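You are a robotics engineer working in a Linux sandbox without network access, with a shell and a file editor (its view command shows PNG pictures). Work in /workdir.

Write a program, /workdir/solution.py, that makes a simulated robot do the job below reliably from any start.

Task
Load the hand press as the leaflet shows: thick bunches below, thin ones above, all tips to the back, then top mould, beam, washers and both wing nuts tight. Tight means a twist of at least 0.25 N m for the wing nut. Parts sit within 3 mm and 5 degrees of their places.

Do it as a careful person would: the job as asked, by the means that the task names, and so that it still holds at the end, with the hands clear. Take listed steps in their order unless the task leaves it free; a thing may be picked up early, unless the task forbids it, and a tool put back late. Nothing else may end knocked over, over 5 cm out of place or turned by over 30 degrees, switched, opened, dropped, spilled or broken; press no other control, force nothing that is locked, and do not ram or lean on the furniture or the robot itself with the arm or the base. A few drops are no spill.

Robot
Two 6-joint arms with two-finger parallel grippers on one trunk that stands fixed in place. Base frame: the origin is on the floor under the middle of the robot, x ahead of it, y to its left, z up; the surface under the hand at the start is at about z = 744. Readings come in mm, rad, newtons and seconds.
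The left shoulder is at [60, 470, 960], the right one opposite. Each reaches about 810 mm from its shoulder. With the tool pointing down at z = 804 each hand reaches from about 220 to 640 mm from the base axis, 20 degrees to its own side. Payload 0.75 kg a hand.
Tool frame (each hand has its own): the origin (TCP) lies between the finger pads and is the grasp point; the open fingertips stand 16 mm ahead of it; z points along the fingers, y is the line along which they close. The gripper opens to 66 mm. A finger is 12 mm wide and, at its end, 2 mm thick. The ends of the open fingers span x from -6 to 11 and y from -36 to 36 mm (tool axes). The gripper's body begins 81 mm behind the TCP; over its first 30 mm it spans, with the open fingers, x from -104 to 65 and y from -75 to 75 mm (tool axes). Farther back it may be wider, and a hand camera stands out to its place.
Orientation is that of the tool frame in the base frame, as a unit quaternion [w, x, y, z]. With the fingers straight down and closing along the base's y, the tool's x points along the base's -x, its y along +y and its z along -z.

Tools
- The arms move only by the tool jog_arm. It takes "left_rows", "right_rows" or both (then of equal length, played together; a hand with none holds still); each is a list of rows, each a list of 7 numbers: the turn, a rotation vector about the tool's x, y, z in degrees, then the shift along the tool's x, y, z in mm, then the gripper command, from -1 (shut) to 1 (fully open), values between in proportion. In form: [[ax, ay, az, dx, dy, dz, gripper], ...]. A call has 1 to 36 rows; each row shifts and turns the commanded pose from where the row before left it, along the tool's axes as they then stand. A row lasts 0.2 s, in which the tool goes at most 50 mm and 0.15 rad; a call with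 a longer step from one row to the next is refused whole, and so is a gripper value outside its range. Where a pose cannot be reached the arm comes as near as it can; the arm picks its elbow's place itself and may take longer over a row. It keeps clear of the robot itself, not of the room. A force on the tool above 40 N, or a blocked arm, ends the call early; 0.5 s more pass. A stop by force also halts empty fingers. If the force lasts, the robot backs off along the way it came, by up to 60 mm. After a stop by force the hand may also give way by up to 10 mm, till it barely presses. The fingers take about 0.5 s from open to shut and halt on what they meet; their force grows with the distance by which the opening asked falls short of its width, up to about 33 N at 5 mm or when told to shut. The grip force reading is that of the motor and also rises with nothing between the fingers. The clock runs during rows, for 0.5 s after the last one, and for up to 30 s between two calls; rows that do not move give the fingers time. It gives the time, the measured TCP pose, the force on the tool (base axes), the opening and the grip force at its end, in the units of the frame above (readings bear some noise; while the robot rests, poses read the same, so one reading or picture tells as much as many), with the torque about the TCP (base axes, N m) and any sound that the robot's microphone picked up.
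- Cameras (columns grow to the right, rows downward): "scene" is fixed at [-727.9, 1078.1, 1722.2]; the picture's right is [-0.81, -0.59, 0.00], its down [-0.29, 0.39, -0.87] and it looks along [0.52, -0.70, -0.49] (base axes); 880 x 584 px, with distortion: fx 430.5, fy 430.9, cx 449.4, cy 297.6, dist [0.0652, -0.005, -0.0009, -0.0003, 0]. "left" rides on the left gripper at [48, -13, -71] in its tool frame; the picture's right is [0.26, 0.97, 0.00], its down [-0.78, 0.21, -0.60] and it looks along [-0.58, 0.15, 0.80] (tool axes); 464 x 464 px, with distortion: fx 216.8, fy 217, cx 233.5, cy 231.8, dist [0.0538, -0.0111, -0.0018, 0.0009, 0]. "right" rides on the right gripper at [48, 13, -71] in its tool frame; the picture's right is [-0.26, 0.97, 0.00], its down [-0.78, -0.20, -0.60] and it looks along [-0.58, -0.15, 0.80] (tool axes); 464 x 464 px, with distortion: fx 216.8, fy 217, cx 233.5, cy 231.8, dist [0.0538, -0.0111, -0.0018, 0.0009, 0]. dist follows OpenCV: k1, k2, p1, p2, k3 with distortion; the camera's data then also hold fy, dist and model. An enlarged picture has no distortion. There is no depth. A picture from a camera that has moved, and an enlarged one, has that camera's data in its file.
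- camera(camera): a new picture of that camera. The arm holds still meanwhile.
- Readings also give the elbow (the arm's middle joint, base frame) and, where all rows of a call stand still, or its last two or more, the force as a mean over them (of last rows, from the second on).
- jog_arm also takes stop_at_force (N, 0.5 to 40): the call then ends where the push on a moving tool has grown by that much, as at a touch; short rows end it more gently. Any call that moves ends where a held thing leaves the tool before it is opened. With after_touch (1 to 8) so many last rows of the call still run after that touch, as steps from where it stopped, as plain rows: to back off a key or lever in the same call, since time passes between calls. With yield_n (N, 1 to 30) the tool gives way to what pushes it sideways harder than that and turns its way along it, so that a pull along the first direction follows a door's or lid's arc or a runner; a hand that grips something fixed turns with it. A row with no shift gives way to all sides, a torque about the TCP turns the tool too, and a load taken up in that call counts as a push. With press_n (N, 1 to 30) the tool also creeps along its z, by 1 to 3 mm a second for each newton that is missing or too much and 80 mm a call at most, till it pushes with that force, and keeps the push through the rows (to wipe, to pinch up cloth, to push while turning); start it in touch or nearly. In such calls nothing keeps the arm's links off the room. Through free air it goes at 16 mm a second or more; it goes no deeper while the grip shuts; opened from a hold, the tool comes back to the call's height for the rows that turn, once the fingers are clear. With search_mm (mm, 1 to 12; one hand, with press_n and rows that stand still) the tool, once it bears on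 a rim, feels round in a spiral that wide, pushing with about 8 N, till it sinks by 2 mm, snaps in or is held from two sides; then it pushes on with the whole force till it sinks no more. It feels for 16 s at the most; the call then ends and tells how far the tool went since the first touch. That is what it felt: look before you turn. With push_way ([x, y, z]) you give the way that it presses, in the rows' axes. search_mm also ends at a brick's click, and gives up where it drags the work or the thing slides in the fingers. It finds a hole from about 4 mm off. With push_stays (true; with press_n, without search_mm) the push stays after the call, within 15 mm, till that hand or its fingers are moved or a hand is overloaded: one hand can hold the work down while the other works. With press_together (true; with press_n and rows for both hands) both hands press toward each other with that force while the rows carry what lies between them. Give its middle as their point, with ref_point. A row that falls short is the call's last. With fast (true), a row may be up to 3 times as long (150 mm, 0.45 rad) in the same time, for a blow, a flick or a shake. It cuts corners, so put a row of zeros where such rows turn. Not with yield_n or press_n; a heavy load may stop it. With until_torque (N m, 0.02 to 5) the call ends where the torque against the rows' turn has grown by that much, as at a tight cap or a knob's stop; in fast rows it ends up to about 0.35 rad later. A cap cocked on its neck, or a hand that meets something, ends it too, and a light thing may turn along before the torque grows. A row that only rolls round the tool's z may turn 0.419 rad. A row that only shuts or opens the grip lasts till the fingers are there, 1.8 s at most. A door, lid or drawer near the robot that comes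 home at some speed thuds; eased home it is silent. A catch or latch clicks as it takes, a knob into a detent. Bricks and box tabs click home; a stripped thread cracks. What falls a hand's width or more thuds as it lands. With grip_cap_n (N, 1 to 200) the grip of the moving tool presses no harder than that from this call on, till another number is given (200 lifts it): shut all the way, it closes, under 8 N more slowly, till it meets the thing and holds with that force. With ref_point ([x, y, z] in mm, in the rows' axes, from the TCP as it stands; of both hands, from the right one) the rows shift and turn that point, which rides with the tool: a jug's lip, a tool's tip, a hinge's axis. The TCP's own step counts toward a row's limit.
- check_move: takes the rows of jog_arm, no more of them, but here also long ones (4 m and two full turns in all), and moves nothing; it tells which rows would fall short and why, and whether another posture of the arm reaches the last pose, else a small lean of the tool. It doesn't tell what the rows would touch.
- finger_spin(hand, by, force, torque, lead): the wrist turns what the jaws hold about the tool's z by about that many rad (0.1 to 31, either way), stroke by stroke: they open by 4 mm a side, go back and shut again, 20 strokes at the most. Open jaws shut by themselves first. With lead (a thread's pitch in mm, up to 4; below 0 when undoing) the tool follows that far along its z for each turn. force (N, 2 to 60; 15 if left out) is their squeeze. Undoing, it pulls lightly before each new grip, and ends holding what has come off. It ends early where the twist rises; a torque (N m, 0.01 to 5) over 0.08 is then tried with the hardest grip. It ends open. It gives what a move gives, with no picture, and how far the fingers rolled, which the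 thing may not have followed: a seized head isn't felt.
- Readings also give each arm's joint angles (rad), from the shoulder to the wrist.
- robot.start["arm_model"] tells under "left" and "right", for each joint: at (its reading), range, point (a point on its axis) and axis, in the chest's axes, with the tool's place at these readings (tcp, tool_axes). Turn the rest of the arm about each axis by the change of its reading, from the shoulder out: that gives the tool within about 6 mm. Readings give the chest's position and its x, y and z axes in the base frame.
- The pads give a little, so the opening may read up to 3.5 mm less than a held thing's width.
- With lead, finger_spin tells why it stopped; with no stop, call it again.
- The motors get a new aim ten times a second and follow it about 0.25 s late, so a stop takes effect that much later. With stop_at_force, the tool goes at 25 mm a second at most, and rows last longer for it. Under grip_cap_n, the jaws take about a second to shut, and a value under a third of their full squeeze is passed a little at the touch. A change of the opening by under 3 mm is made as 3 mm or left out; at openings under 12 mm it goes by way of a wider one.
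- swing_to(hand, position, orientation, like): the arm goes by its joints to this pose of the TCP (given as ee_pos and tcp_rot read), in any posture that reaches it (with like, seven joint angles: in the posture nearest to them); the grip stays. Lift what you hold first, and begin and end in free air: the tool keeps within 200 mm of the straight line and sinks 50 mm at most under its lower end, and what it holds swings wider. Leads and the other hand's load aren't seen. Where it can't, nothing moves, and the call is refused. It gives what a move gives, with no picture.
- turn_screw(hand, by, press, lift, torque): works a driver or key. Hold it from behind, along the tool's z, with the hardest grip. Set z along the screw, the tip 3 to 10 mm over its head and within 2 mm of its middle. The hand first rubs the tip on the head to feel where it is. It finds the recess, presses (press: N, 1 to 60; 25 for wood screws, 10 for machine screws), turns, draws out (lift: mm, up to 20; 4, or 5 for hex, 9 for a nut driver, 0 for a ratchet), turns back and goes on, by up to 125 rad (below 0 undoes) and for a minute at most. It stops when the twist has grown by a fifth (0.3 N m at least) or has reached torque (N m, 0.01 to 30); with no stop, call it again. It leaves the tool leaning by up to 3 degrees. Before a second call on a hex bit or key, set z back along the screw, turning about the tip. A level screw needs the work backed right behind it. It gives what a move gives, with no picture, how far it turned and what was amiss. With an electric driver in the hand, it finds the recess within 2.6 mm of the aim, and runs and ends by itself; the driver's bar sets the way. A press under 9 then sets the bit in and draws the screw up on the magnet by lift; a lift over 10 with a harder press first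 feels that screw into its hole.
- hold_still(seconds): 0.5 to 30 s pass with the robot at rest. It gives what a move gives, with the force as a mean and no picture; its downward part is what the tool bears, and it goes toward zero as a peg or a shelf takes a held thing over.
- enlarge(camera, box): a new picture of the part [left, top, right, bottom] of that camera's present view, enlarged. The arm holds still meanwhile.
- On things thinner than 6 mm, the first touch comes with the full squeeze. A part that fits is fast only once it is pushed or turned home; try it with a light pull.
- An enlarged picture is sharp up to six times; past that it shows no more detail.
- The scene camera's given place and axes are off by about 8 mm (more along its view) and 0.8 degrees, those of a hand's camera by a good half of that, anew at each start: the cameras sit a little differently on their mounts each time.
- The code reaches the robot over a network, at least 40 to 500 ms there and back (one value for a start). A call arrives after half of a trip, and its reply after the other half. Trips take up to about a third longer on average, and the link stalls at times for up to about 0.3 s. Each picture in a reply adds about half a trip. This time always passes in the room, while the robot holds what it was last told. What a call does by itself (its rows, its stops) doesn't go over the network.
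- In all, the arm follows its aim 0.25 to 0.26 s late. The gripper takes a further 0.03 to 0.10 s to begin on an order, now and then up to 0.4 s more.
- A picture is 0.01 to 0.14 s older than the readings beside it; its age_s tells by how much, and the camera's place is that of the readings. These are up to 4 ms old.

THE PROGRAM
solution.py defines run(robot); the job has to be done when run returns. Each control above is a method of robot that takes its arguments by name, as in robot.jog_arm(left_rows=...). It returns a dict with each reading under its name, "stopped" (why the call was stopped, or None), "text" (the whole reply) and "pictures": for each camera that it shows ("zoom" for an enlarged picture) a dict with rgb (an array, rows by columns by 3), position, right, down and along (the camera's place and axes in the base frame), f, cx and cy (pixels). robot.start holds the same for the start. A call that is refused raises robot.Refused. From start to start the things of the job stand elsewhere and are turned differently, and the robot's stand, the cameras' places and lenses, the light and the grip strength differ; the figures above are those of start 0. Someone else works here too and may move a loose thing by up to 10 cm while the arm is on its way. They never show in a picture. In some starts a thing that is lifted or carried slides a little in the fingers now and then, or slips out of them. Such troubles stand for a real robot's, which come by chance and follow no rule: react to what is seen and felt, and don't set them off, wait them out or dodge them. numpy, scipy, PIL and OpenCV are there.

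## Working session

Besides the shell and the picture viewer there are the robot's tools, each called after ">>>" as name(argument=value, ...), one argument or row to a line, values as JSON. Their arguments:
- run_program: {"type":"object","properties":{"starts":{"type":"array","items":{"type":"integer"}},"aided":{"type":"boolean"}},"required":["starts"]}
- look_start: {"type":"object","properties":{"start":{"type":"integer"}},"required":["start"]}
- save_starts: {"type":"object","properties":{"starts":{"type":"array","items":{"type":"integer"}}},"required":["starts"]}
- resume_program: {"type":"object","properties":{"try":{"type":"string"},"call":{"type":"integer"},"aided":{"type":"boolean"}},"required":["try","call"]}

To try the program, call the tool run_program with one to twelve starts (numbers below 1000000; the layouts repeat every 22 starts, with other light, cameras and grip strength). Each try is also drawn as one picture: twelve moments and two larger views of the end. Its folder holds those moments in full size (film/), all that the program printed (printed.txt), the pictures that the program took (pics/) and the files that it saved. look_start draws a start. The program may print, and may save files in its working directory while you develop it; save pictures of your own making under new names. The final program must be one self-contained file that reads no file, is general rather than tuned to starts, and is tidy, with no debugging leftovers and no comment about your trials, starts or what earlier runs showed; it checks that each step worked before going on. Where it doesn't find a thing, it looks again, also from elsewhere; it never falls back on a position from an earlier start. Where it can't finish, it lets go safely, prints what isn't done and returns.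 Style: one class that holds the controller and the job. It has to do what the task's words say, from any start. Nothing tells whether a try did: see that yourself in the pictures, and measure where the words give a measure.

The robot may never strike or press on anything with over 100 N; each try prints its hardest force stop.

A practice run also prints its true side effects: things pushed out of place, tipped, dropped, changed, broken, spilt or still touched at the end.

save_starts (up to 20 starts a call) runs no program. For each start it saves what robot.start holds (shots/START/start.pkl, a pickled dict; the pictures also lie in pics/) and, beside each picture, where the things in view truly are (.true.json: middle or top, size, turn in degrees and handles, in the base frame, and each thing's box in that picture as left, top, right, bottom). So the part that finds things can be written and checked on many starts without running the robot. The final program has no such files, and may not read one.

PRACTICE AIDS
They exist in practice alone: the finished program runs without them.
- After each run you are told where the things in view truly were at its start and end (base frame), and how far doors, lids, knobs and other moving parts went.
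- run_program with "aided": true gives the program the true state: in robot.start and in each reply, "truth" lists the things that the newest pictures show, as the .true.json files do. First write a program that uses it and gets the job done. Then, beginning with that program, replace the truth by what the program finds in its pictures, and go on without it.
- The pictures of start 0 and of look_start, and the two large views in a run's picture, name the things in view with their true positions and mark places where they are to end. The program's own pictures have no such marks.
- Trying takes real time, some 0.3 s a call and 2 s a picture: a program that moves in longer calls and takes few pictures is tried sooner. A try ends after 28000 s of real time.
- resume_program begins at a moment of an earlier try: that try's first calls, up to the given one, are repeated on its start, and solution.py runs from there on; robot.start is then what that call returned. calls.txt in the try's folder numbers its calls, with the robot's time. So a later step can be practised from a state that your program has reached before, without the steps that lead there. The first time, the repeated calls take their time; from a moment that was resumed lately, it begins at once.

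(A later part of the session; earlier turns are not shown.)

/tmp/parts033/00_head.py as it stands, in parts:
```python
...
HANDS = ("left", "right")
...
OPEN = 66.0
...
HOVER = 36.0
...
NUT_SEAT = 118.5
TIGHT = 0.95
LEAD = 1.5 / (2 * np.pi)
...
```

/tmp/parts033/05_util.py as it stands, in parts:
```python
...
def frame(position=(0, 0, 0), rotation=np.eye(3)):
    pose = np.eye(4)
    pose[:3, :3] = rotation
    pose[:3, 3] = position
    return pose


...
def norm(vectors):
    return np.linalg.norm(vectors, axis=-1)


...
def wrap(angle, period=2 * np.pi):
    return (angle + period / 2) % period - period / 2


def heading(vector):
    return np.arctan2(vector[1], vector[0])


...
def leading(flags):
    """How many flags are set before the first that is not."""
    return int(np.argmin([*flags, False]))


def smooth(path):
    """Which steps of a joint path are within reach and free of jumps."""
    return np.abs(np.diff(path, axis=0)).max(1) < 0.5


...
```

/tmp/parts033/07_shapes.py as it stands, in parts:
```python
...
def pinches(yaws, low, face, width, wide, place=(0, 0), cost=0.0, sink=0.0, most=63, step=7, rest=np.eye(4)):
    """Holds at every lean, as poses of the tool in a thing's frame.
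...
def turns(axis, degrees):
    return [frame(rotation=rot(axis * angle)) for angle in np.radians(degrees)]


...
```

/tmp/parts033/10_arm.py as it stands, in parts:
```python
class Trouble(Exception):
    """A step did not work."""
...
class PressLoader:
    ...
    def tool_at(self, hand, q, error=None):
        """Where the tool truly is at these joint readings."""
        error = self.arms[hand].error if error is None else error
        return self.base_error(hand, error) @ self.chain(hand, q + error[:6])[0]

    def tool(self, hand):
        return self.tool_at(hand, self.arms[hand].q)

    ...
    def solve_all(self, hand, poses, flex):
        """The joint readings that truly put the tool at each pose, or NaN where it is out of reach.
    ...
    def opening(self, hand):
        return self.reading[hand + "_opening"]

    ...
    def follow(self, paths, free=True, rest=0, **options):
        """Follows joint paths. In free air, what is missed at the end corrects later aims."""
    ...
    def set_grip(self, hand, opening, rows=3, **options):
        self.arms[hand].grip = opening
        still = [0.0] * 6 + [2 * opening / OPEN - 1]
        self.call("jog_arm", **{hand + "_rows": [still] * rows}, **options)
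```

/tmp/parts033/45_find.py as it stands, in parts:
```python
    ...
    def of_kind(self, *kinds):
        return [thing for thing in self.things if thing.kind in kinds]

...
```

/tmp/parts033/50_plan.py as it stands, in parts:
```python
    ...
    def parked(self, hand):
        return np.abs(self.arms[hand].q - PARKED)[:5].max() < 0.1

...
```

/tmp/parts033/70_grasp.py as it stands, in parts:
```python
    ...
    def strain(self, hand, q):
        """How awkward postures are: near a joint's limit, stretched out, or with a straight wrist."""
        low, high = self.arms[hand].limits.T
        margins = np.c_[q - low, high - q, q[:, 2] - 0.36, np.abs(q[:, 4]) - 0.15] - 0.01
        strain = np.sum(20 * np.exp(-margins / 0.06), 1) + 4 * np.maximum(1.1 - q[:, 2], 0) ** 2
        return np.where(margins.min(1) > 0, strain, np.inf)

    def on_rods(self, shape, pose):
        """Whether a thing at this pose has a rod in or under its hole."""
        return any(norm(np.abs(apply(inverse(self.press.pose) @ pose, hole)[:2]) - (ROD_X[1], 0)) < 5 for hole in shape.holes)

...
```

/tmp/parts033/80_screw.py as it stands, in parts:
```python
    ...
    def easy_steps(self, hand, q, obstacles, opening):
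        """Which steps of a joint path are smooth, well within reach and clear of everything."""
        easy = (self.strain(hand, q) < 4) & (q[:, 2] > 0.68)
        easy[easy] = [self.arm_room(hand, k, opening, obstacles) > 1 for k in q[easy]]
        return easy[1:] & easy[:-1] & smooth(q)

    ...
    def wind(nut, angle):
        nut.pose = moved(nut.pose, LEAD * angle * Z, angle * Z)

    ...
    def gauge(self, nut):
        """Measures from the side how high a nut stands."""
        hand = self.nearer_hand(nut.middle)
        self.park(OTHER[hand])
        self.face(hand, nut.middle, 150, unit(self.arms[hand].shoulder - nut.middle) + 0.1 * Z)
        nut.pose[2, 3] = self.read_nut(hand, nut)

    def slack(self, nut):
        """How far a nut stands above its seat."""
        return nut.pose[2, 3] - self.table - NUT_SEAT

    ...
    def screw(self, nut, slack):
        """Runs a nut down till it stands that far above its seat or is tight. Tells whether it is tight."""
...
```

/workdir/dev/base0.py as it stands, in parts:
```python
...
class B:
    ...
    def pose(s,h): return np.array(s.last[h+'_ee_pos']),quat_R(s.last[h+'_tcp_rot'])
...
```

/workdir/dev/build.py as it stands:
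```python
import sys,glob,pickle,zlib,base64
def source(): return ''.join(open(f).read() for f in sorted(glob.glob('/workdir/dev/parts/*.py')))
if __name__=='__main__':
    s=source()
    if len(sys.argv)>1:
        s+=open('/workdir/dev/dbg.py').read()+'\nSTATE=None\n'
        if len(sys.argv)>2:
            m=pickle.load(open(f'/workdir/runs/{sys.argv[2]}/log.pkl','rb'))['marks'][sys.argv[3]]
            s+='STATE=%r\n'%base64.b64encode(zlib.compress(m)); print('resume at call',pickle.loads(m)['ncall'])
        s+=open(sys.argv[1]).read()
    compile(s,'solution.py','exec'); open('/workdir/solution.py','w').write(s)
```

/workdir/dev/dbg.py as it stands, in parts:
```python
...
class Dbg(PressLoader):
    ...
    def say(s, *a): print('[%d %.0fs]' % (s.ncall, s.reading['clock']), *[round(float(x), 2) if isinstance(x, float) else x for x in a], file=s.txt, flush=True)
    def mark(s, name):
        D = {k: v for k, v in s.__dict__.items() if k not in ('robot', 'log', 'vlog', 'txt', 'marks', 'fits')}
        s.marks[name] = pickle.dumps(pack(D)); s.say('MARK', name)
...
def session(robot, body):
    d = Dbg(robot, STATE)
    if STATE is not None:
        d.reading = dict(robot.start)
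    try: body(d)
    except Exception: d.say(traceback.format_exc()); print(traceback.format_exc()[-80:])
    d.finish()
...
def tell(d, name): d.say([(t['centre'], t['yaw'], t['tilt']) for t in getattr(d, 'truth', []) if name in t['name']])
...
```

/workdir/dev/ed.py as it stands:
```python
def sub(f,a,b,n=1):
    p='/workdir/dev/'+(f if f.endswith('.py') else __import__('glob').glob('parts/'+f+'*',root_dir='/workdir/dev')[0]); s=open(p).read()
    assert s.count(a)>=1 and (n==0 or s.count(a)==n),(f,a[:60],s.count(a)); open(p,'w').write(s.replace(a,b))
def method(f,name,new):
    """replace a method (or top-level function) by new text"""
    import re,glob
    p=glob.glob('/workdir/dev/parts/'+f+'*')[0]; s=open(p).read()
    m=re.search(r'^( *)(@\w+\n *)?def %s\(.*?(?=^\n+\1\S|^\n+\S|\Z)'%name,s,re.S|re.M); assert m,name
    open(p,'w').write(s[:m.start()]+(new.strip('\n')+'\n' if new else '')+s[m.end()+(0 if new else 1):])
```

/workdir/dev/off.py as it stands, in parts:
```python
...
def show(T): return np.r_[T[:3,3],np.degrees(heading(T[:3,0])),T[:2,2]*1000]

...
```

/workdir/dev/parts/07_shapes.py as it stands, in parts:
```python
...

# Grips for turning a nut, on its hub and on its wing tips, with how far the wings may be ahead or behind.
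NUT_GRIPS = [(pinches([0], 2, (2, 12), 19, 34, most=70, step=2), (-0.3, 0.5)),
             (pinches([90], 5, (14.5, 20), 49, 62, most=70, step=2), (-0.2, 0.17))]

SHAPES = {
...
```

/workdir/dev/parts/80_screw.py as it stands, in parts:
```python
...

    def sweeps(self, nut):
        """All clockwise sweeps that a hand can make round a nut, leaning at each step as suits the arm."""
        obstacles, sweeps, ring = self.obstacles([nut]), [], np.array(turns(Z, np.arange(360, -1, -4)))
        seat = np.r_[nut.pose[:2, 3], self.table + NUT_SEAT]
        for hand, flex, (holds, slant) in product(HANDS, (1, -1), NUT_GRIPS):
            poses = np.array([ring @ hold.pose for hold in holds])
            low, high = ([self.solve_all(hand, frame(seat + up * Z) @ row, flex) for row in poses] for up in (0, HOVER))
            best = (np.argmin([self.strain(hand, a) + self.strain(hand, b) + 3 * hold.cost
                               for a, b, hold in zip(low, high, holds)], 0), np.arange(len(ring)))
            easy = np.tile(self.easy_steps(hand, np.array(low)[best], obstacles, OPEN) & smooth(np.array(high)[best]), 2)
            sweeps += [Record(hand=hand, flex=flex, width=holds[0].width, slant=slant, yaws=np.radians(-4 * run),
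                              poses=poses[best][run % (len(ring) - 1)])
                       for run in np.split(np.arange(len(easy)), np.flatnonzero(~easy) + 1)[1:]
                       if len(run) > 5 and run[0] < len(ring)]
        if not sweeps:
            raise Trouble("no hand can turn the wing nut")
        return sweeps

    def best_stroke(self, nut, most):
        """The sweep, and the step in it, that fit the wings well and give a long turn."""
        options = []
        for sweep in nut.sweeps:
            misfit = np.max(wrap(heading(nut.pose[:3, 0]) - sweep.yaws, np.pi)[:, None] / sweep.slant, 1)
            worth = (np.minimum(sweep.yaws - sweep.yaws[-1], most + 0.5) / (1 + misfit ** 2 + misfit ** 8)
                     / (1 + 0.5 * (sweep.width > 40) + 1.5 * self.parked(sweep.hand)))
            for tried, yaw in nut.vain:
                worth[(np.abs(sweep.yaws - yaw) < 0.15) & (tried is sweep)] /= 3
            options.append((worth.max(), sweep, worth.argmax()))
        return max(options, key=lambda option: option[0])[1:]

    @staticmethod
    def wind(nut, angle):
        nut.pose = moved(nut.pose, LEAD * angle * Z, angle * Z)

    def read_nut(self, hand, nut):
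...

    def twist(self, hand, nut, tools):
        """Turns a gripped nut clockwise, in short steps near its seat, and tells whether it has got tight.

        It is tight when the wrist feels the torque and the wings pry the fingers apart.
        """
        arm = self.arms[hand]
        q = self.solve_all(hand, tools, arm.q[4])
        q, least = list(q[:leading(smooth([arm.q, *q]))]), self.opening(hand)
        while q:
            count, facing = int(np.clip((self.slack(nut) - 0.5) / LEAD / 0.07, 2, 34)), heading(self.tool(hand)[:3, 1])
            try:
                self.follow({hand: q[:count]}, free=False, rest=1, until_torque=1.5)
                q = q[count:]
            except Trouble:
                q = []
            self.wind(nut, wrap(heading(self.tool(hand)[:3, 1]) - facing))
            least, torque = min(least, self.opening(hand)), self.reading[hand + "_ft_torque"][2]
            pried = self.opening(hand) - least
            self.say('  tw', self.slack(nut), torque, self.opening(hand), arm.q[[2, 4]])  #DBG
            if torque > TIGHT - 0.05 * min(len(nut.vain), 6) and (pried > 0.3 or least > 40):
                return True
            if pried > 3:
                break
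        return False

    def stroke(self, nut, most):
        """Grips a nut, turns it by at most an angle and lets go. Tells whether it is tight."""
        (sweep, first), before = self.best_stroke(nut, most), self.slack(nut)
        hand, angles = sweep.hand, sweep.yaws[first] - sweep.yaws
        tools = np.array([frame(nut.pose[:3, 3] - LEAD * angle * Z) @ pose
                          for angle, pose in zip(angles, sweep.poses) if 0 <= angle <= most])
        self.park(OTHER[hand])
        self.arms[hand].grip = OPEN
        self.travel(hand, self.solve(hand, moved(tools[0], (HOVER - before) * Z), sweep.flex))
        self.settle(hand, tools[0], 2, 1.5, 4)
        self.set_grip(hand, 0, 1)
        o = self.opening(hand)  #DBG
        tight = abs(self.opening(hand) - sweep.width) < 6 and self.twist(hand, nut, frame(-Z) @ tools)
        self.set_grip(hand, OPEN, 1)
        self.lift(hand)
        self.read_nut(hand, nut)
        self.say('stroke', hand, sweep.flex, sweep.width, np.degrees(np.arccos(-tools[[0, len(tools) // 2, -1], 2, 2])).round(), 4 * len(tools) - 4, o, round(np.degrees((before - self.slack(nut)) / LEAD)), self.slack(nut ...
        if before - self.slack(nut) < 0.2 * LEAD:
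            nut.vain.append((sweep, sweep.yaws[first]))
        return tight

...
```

```bash
cd /workdir/dev && ./lr 033_start0 874 1707 | grep -E "stroke|GAUGE|STOPPED" | sed 's/stroke //' | head -48 | cut -c1-90;  ./lr 033_start0 1707 2400 | grep -E "stroke|GAUGE|STOPPED" | sed 's/stroke //' | head -24 | cut -c1-90
```

```text
[874] GAUGE 0.46
[912] GAUGE 9.31
[919] left 1 19 [52 56 58] 12 17.8 18 9.24 False
[926] STOPPED stopped in row 9 (right hand):  at 40 N
[929] right 1 19 [62 50 64] 64 15.8 25 9.14 False
[936] right 1 19 [62 50 64] 64 17.2 45 8.95 False
[943] right 1 19 [52 58 64] 28 17.2 35 8.8 False
[949] STOPPED stopped in row 6 (left hand):  at 40 N
[952] left 1 19 [62 50 58] 56 17.2 8 8.77 False
[960] left 1 19 [54 50 58] 44 17.5 30 8.64 False
[967] left 1 19 [50 52 58] 28 17.2 37 8.49 False
[976] STOPPED stopped in row 7 (right hand):  at 40 N
[979] right 1 19 [62 50 64] 64 16.5 19 8.41 False
[983] STOPPED stopped in row 7 (right hand):  at 40 N
[986] right 1 19 [62 50 64] 64 17.2 6 8.39 False
[993] right 1 19 [58 52 64] 52 16.2 45 8.2 False
[1001] right 1 19 [52 58 64] 28 16.8 35 8.05 False
[1011] left 1 19 [54 50 58] 44 17.2 37 7.9 False
[1018] left 1 19 [50 52 58] 28 17.8 38 7.74 False
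[1027] STOPPED stopped in row 10 (right hand):  at 40 N
[1030] right -1 19 [62 56 54] 24 16.2 28 7.62 False
[1038] right 1 19 [58 52 64] 52 17.2 42 7.45 False
[1046] right 1 19 [52 58 64] 28 16.8 38 7.29 False
[1053] STOPPED stopped in row 6 (left hand):  at 40 N
[1056] left 1 19 [54 50 58] 44 16.8 8 7.26 False
[1066] left 1 19 [50 50 58] 32 17.2 24 7.15 False
[1076] left 1 19 [50 52 58] 28 15.8 36 7.01 False
[1085] right 1 49 [58 66 68] 12 44.9 12 6.96 False
[1092] STOPPED stopped in row 7 (right hand):  at 40 N
[1095] right -1 19 [62 56 54] 24 15.8 15 6.89 False
[1099] STOPPED stopped in row 16 (right hand):  at 40 N
[1102] right 1 19 [58 52 64] 52 16.8 47 6.7 False
[1110] right 1 19 [52 58 64] 28 16.5 38 6.54 False
[1118] STOPPED stopped in row 9 (left hand):  at 40 N
[1121] left 1 19 [58 50 52] 28 18.2 26 6.44 False
[1129] left 1 19 [50 50 58] 32 18.5 11 6.39 False
[1136] left 1 19 [50 52 58] 20 17.2 15 6.33 False
[1146] left 1 19 [50 52 58] 16 17.8 25 6.22 False
[1154] STOPPED stopped in row 10 (right hand):  at 40 N
[1157] right -1 19 [62 56 54] 24 15.2 26 6.11 False
[1162] STOPPED stopped in row 16 (right hand):  at 40 N
[1165] right 1 19 [58 52 64] 52 17.2 41 5.94 False
[1173] right 1 19 [52 58 64] 28 16.8 35 5.8 False
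[1182] STOPPED stopped in row 9 (left hand):  at 40 N
[1185] left 1 19 [58 50 52] 28 16.5 23 5.7 False
[1193] STOPPED stopped in row 5 (right hand):  at 40 N
[1196] right 1 49 [60 52 70] 52 45.9 9 5.67 False
[1205] right 1 49 [54 54 70] 40 46.9 27 5.55 False
[1707] left 1 19 [50 50 58] 32 17.5 40 0.65 False
[1709] GAUGE 0.51
[1719] STOPPED stopped in row 3 (right hand):  at 40 N
[1722] right 1 19 [62 50 64] 64 15.8 26 0.4 False
[1729] STOPPED stopped in row 2 (right hand):  at 40 N
[1732] right 1 19 [62 50 64] 64 17.5 10 0.36 False
[1746] right 1 19 [58 52 64] 52 17.5 34 0.22 False
[1757] right 1 19 [52 58 64] 28 17.2 34 0.07 False
[1769] STOPPED stopped in row 3 (left hand):  at 40 N
[1772] left 1 19 [62 50 58] 56 16.8 15 0.01 False
[1778] STOPPED stopped in row 3 (left hand):  at 40 N
[1781] left 1 19 [58 48 58] 48 17.8 17 -0.06 False
[1792] left 1 19 [50 50 58] 32 18.2 5 -0.08 False
[1804] left 1 19 [50 52 58] 20 18.2 0 -0.08 False
[1814] left -1 19 [56 54 58] 20 17.2 0 -0.08 False
[1828] right 1 49 [54 54 70] 40 46.5 12 -0.13 False
[1840] right 1 49 [52 58 70] 28 47.2 0 -0.13 False
[1853] right 1 49 [56 58 68] 24 45.5 1 -0.14 False
[1871] right -1 49 [56 56 68] 24 45.5 0 -0.14 False
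[1881] right -1 49 [56 60 70] 20 46.2 1 -0.14 False
[1892] right 1 49 [56 60 70] 16 46.2 -2 -0.13 False
[1903] right 1 49 [52 58 70] 28 47.2 -1 -0.13 False
[1914] right 1 49 [56 58 68] 24 45.5 1 -0.14 False
[1931] right -1 49 [56 56 68] 24 45.5 1 -0.14 False
```

```bash
cd /workdir/dev && ./lr 033_start0 1740 1875 | grep -E "tw |stroke" | cut -c1-70 | paste - - | column -t -s$'\t'; echo; ./lr 033_start0 1931 2400 | grep -E "stroke|GAUGE" | sed 's/stroke //' | cut -c1-60 | paste - - | column -t -s$'\t'
```

```text
bash: column: command not found
bash: column: command not found
```

```bash
cd /workdir/dev && ./lr 033_start0 1740 1875 | grep -E "tw |stroke" | sed 's/ tw//; s/^\[[0-9]*\] //' | cut -c1-70 | tr '\n' ';' | sed 's/False;/\n/g'; echo; ./lr 033_start0 1931 2400 | grep -E "stroke|GAUGE" | sed 's/stroke //' | cut -c1-60 | paste - -; echo;  ./lr 033_start9 911 1100 | grep -E "tw |stroke|GAUGE" | sed 's/ tw//; s/^\[[0-9]*\] //; s/\[.*\]$//' | tr '\n' ';' | sed 's/False;/\n/g; s/True;/TRUE\n/g'
```

```text
0.24 0.04 16.5 [0.87 0.45];0.21 0.01 16.2 [0.85 0.51];0.17 0.28 15.8 [0.86 0.57];0.14 0.34 15.8 [0.74 0.73];stroke right 1 19 [58 52 64] 52 17.5 34 0.22 
0.2 0.09 16.8 [0.87 0.45];0.17 0.2 15.8 [0.86 0.5];0.13 0.26 15.8 [0.86 0.57];0.1 0.33 15.2 [0.73 0.74];stroke right 1 19 [52 58 64] 28 17.2 34 0.07 
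0.06 0.29 16.5 [0.83 0.59];0.02 0.06 16.2 [0.84 0.5];-0.01 0.05 16.2 [0.84 0.47];-0.02 -0.08 15.8 [0.85 0.44];stroke left 1 19 [62 50 58] 56 16.8 15 0.01 
-0.01 0.16 17.8 [0.84 0.51];-0.04 0.01 17.5 [0.82 0.48];-0.05 -0.08 17.5 [0.85 0.45];stroke left 1 19 [58 48 58] 48 17.8 17 -0.06 
-0.07 0.13 18.2 [0.87 0.42];-0.11 -0.08 17.5 [0.86 0.44];-0.14 -0.28 16.8 [0.89 0.42];-0.17 -0.23 16.2 [0.89 0.48];-0.19 0.35 16.2 [0.86 0.54];stroke left 1 19 [50 50 58] 32 18.2 5 -0.08 
-0.09 0.11 17.8 [0.86 0.45];-0.13 0.23 16.8 [0.85 0.49];-0.16 0.35 16.5 [0.86 0.54];stroke left 1 19 [50 52 58] 20 18.2 0 -0.08 
-0.1 0.17 17.2 [0.94 -0.39];-0.13 0.27 16.2 [0.89 -0.5];-0.16 0.42 15.8 [0.86 -0.59];stroke left -1 19 [56 54 58] 20 17.2 0 -0.08 
-0.09 0.23 46.9 [0.81 0.47];-0.13 0.33 46.9 [0.82 0.46];-0.16 0.21 46.5 [0.82 0.46];-0.2 0.34 45.2 [0.82 0.5];-0.24 0.02 41.9 [0.82 0.59];-0.25 0.1 40.6 [0.75 0.67];stroke right 1 49 [54 54 70] 40 46.5 12 -0.13 
-0.14 0.5 46.9 [0.82 0.47];-0.18 0.12 46.2 [0.84 0.46];-0.21 0.19 44.2 [0.8 0.55];-0.25 0.01 41.2 [0.78 0.66];stroke right 1 49 [52 58 70] 28 47.2 0 -0.13 
-0.15 0.51 45.5 [0.85 0.43];-0.18 -0.1 44.6 [0.83 0.48];-0.22 0.01 42.6 [0.83 0.58];-0.23 0.21 41.6 [0.79 0.66];stroke right 1 49 [56 58 68] 24 45.5 1 -0.14 
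-0.15 0.42 45.9 [0.85 -0.38];-0.18 0.3 45.2 [0.81 -0.47];-0.22 0.26 42.9 [0.85 -0.53];-0.24 0.27 41.9 [0.78 -0.61];stroke right -1 49 [56 56 68] 24 45.5 0 -0.14 

[1931] right -1 49 [56 56 68] 24 45.5 1 -0.14 False	[1944] right -1 49 [56 60 70] 20 46.2 0 -0.14 False
[1955] left 1 19 [52 56 58] 8 18.5 -1 -0.14 False	[1966] left -1 19 [54 56 58] 8 17.5 0 -0.14 False
[1975] left 1 19 [50 52 58] 20 18.5 0 -0.14 False	[1985] left -1 19 [56 54 58] 20 16.8 0 -0.14 False
[1993] left 1 19 [52 56 58] 8 18.2 0 -0.14 False	[2001] left -1 19 [54 56 58] 8 17.2 0 -0.14 False
[2010] left 1 19 [50 52 58] 20 16.8 0 -0.14 False	[2020] left -1 19 [56 54 58] 20 16.5 0 -0.14 False
[2030] right 1 49 [54 54 70] 40 45.5 9 -0.18 False	[2041] right 1 49 [58 66 68] 12 45.2 0 -0.18 False
[2057] right -1 49 [56 66 68] 12 45.5 0 -0.18 False	[2067] right 1 49 [56 60 70] 16 46.5 1 -0.18 False
[2078] right -1 49 [60 68 70] 8 45.5 0 -0.18 False	[2087] right 1 49 [58 66 68] 12 45.2 0 -0.18 False
[2103] right -1 49 [56 66 68] 12 45.5 0 -0.18 False	[2113] right -1 49 [56 60 70] 20 46.2 1 -0.18 False
[2122] right -1 49 [60 68 70] 8 45.5 -2 -0.18 False	[2136] right 1 49 [56 60 70] 16 46.5 1 -0.18 False
[2145] right 1 49 [56 58 68] 24 44.9 0 -0.18 True	[2148] GAUGE 0.37
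[2177] left 1 19 [14 20 34] 200 18.5 144 -0.23 True	[2180] GAUGE 0.1
[2189] left 1 19 [52 56 58] 12 17.8 -1 0.1 False	[2198] left -1 19 [52 56 58] 12 17.2 0 0.1 False
[2209] right 1 49 [54 64 68] 20 45.9 1 0.1 False	[2221] right 1 49 [54 60 70] 20 46.9 0 0.1 False
[2233] right -1 49 [56 60 70] 20 46.2 0 0.1 False	[2243] right -1 49 [54 62 68] 20 45.9 0 0.1 False
[2260] right 1 49 [64 66 68] 8 44.9 0 0.1 False	[2270] right 1 49 [54 60 70] 20 46.9 0 0.1 False
[2278] right 1 49 [60 68 70] 8 45.5 0 0.1 False	[2290] right -1 49 [62 66 68] 8 45.2 0 0.1 False
[2302] right -1 49 [60 68 70] 8 45.5 0 0.1 True	

stroke right 1 49 [16 14 18] 76 49.1 76 0.61 
GAUGE 0.47;0.46 0.09 18.9 ;0.42 0.09 18.9 ;0.39 0.05 18.9 ;0.36 0.09 18.9 ;0.33 0.07 18.9 ;0.29 0.03 18.9 ;0.26 0.07 18.9 ;0.22 0.06 18.9 ;0.19 0.06 18.9 ;0.16 0.09 18.7 ;0.12 0.1 18.7 ;0.09 -0.04 18.7 ;0.06 0.09 18.5 ;0.03 0.09 18.5 ;-0.01 0.16 18.5 ;-0.04 0.17 18.5 ;-0.06 0.19 18.5 ;stroke right 1 19 [16 14 20] 128 18.9 124 -0.04 
-0.06 0.16 17.6 ;-0.09 0.18 17.6 ;-0.12 0.21 17.6 ;-0.16 0.14 17.4 ;-0.19 0.21 17.4 ;-0.22 0.32 17.4 ;-0.25 0.46 17.6 ;-0.28 0.43 17.8 ;-0.31 0.39 18.3 ;-0.34 0.68 18.7 ;-0.37 0.91 18.7 ;-0.4 1.13 18.9 ;stroke right 1 19 [18 14 20] 168 17.8 62 -0.3 TRUE
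GAUGE 0.44;0.42 0.13 17.4 ;0.39 0.27 17.2 ;0.36 0.27 17.2 ;0.33 0.26 17.0 ;0.29 0.24 17.0 ;0.26 0.27 17.0 ;0.23 0.27 17.0 ;0.19 0.25 17.0 ;0.16 0.27 17.0 ;0.12 0.19 17.0 ;0.09 0.23 17.0 ;0.06 0.3 17.0 ;0.02 0.23 17.0 ;-0.01 0.27 17.0 ;-0.04 0.22 17.0 ;-0.07 0.37 17.0 ;-0.11 0.37 17.0 ;-0.14 0.37 17.0 ;-0.17 0.41 17.0 ;-0.2 0.52 17.2 ;-0.23 0.75 17.6 ;-0.23 1.77 18.1 ;stroke left 1 19 [32 0 30] 344 17.8 144 -0.16 TRUE
GAUGE -0.23;-0.24 0.21 18.3 ;-0.28 -0.05 17.6 ;-0.32 -0.11 16.8 ;-0.34 0.25 16.6 ;-0.37 0.42 16.8 ;-0.4 0.55 17.8 ;-0.42 1.26 18.5 ;stroke right 1 19 [16 14 20] 124 18.3 0 -0.23 TRUE
```

```bash
cd /workdir/dev
cat > /tmp/e.py <<'E'
from ed import *
sub('07','''# Grips for turning a nut, on its hub and on its wing tips, with how far the wings may be ahead or behind.
NUT_GRIPS = [(pinches([0], 2, (2, 12), 19, 34, most=70, step=2), (-0.3, 0.5)),
             (pinches([90], 5, (14.5, 20), 49, 62, most=70, step=2), (-0.2, 0.17))]
''','''NUT_GRIPS = pinches([0], 2, (10, 20), 19, OPEN, most=70, step=2)
''')
method('80','sweeps','''
    def sweeps(self, nut):
        """All clockwise sweeps that a hand can make round a nut, leaning at each step as suits the arm."""
        obstacles, sweeps, ring = self.obstacles([nut]), [], np.array(turns(Z, np.arange(360, -1, -4)))
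        seat, poses = np.r_[nut.pose[:2, 3], self.table + NUT_SEAT], np.array([ring @ hold.pose for hold in NUT_GRIPS])
        for hand, flex in product(HANDS, (1, -1)):
            low, high = ([self.solve_all(hand, frame(seat + up * Z) @ row, flex) for row in poses] for up in (0, HOVER))
            best = (np.argmin([self.strain(hand, a) + self.strain(hand, b) + 3 * hold.cost
                               for a, b, hold in zip(low, high, NUT_GRIPS)], 0), np.arange(len(ring)))
            easy = np.tile(self.easy_steps(hand, np.array(low)[best], obstacles, OPEN) & smooth(np.array(high)[best]), 2)
            sweeps += [Record(hand=hand, flex=flex, yaws=np.radians(-4 * run), poses=poses[best][run % (len(ring) - 1)])
                       for run in np.split(np.arange(len(easy)), np.flatnonzero(~easy) + 1)[1:]
                       if len(run) > 5 and run[0] < len(ring)]
        if not sweeps:
            raise Trouble("no hand can turn the wing nut")
        return sweeps
''')
method('80','best_stroke','''
    def best_stroke(self, nut, most):
        """The sweep, and the step in it, that give the longest turn.

        Wings that lag behind the fingers bear on them. Near the seat only that part of a turn counts.
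        """
        options, (play, most_lag) = [], (1, 1.35) if self.slack(nut) < 0.3 else (0.2, 1.7)
        for sweep in nut.sweeps:
            lag = wrap(heading(nut.pose[:3, 0]) - sweep.yaws - 0.7, np.pi) + 0.7
            worth = ((np.minimum(sweep.yaws - sweep.yaws[-1], most) - play * np.maximum(0.6 - lag, 0) + 0.2 - 0.1 * lag ** 2)
                     * ((lag > -0.3) & (lag < most_lag)) / (1 + 0.6 * self.parked(sweep.hand)))
            for tried, yaw in nut.vain:
                worth[(np.abs(sweep.yaws - yaw) < 0.15) & (tried is sweep)] /= 3
            options.append((worth.max(), sweep, worth.argmax()))
        return max(options, key=lambda option: option[0])[1:]
''')
method('80','twist','''
    def twist(self, hand, nut, tools):
        """Turns a gripped nut clockwise, in short steps near its seat, and tells whether it has got tight."""
        arm, stops = self.arms[hand], 0
        q = self.solve_all(hand, tools, arm.q[4])
        q = list(q[:leading(smooth([arm.q, *q]))])
        while q and stops < 3:
            count, facing = int(np.clip((self.slack(nut) - 0.4) / LEAD / 0.07, 2, 34)), heading(self.tool(hand)[:3, 1])
            try:
                self.follow({hand: q[:count]}, free=False, rest=1, until_torque=1.5)
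            except Trouble:
                count, stops = 2 + np.argmin(norm(q - arm.q)), stops + 1
            self.say('  tw', self.slack(nut), self.reading[hand + "_ft_torque"][2], self.opening(hand), arm.q[2], (self.tool(hand)[:3, 3] - self.tool_at(hand, q[:count][-1])[:3, 3]).round(), self.reading[hand + '_wrist_force'])  #DBG
            q = q[count:]
            self.wind(nut, wrap(heading(self.tool(hand)[:3, 1]) - facing))
            if self.reading[hand + "_ft_torque"][2] > TIGHT:
                return True
        return False
''')
sub('80','abs(self.opening(hand) - sweep.width) < 6 and self.twist(','self.twist(')
sub('80','''        self.set_grip(hand, 0, 1)
''','''        self.set_grip(hand, 0, 1, grip_cap_n=200 if before < 0.7 else 14)
        lag = np.degrees(wrap(heading(nut.pose[:3, 0]) - sweep.yaws[first] - 0.7, np.pi) + 0.7).round()  #DBG
''')
sub('80','sweep.flex, sweep.width, ',"sweep.flex, 'lag', lag, ")
sub('80','self.set_grip(hand, OPEN, 1)','self.set_grip(hand, OPEN, 1, grip_cap_n=200)')
E
./py /tmp/e.py; cat > t15.py <<'E'
def body(d):
    N=[n for n in d.of_kind('wing nut') if d.on_rods(n.shape,n.pose)]; n=N[0]; d.say(show(n.pose))
    d.screw(n,0.6); d.mark('down')
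    for _ in range(2): d.say('TIGHT',d.screw(n,-1.5)); d.gauge(n); tell(d,'nut')
def run(robot): session(robot,body)
E
python3 build.py t15.py 031_start0 nut131
```

```text
resume at call 235
```

```bash
cd /workdir/dev; ls; wc -l parts/*
```

```text
V5.pkl
a1.py
a2.py
a3.py
a4.py
a5.py
a6.py
a7.py
a8.py
a9.py
base0.py
build.py
c1.py
c10.py
c11.py
c12.py
c13.py
c14.py
c15.py
c16.py
c17.py
c18.py
c19.py
c2.py
c20.py
c21.py
c22.py
c3.py
c4.py
c5.py
c6.py
c7.py
c8.py
c9.py
cal0_0.5.npy
cal0_0.npy
dbg.py
dry.py
e1.py
e2.py
e3.py
ed.py
fl.py
kin0.py
lg
log.txt
lr
m2.py
m3.py
m4.py
m5.py
meas.py
off.py
ov.py
p1.py
p2.py
p3.py
p4.py
p5.py
p6.py
parts
plot.py
prof.py
py
sfm.py
sfm_004_start0.pkl
sfm_004_start6.pkl
t1.py
t10.py
t11.py
t12.py
t13.py
t14.py
t15.py
t2.py
t3.py
t4.py
t5.py
t6.py
t7.py
t8.py
t9.py
v1.py
vw.py
wt.py
    81 parts/00_head.py
   137 parts/05_util.py
   212 parts/07_shapes.py
   257 parts/10_arm.py
    91 parts/20_view.py
   120 parts/30_calib.py
   137 parts/40_fit.py
   140 parts/45_find.py
   134 parts/50_plan.py
    55 parts/60_survey.py
    96 parts/70_grasp.py
   196 parts/75_handle.py
   141 parts/80_screw.py
    68 parts/90_job.py
  1865 total
```

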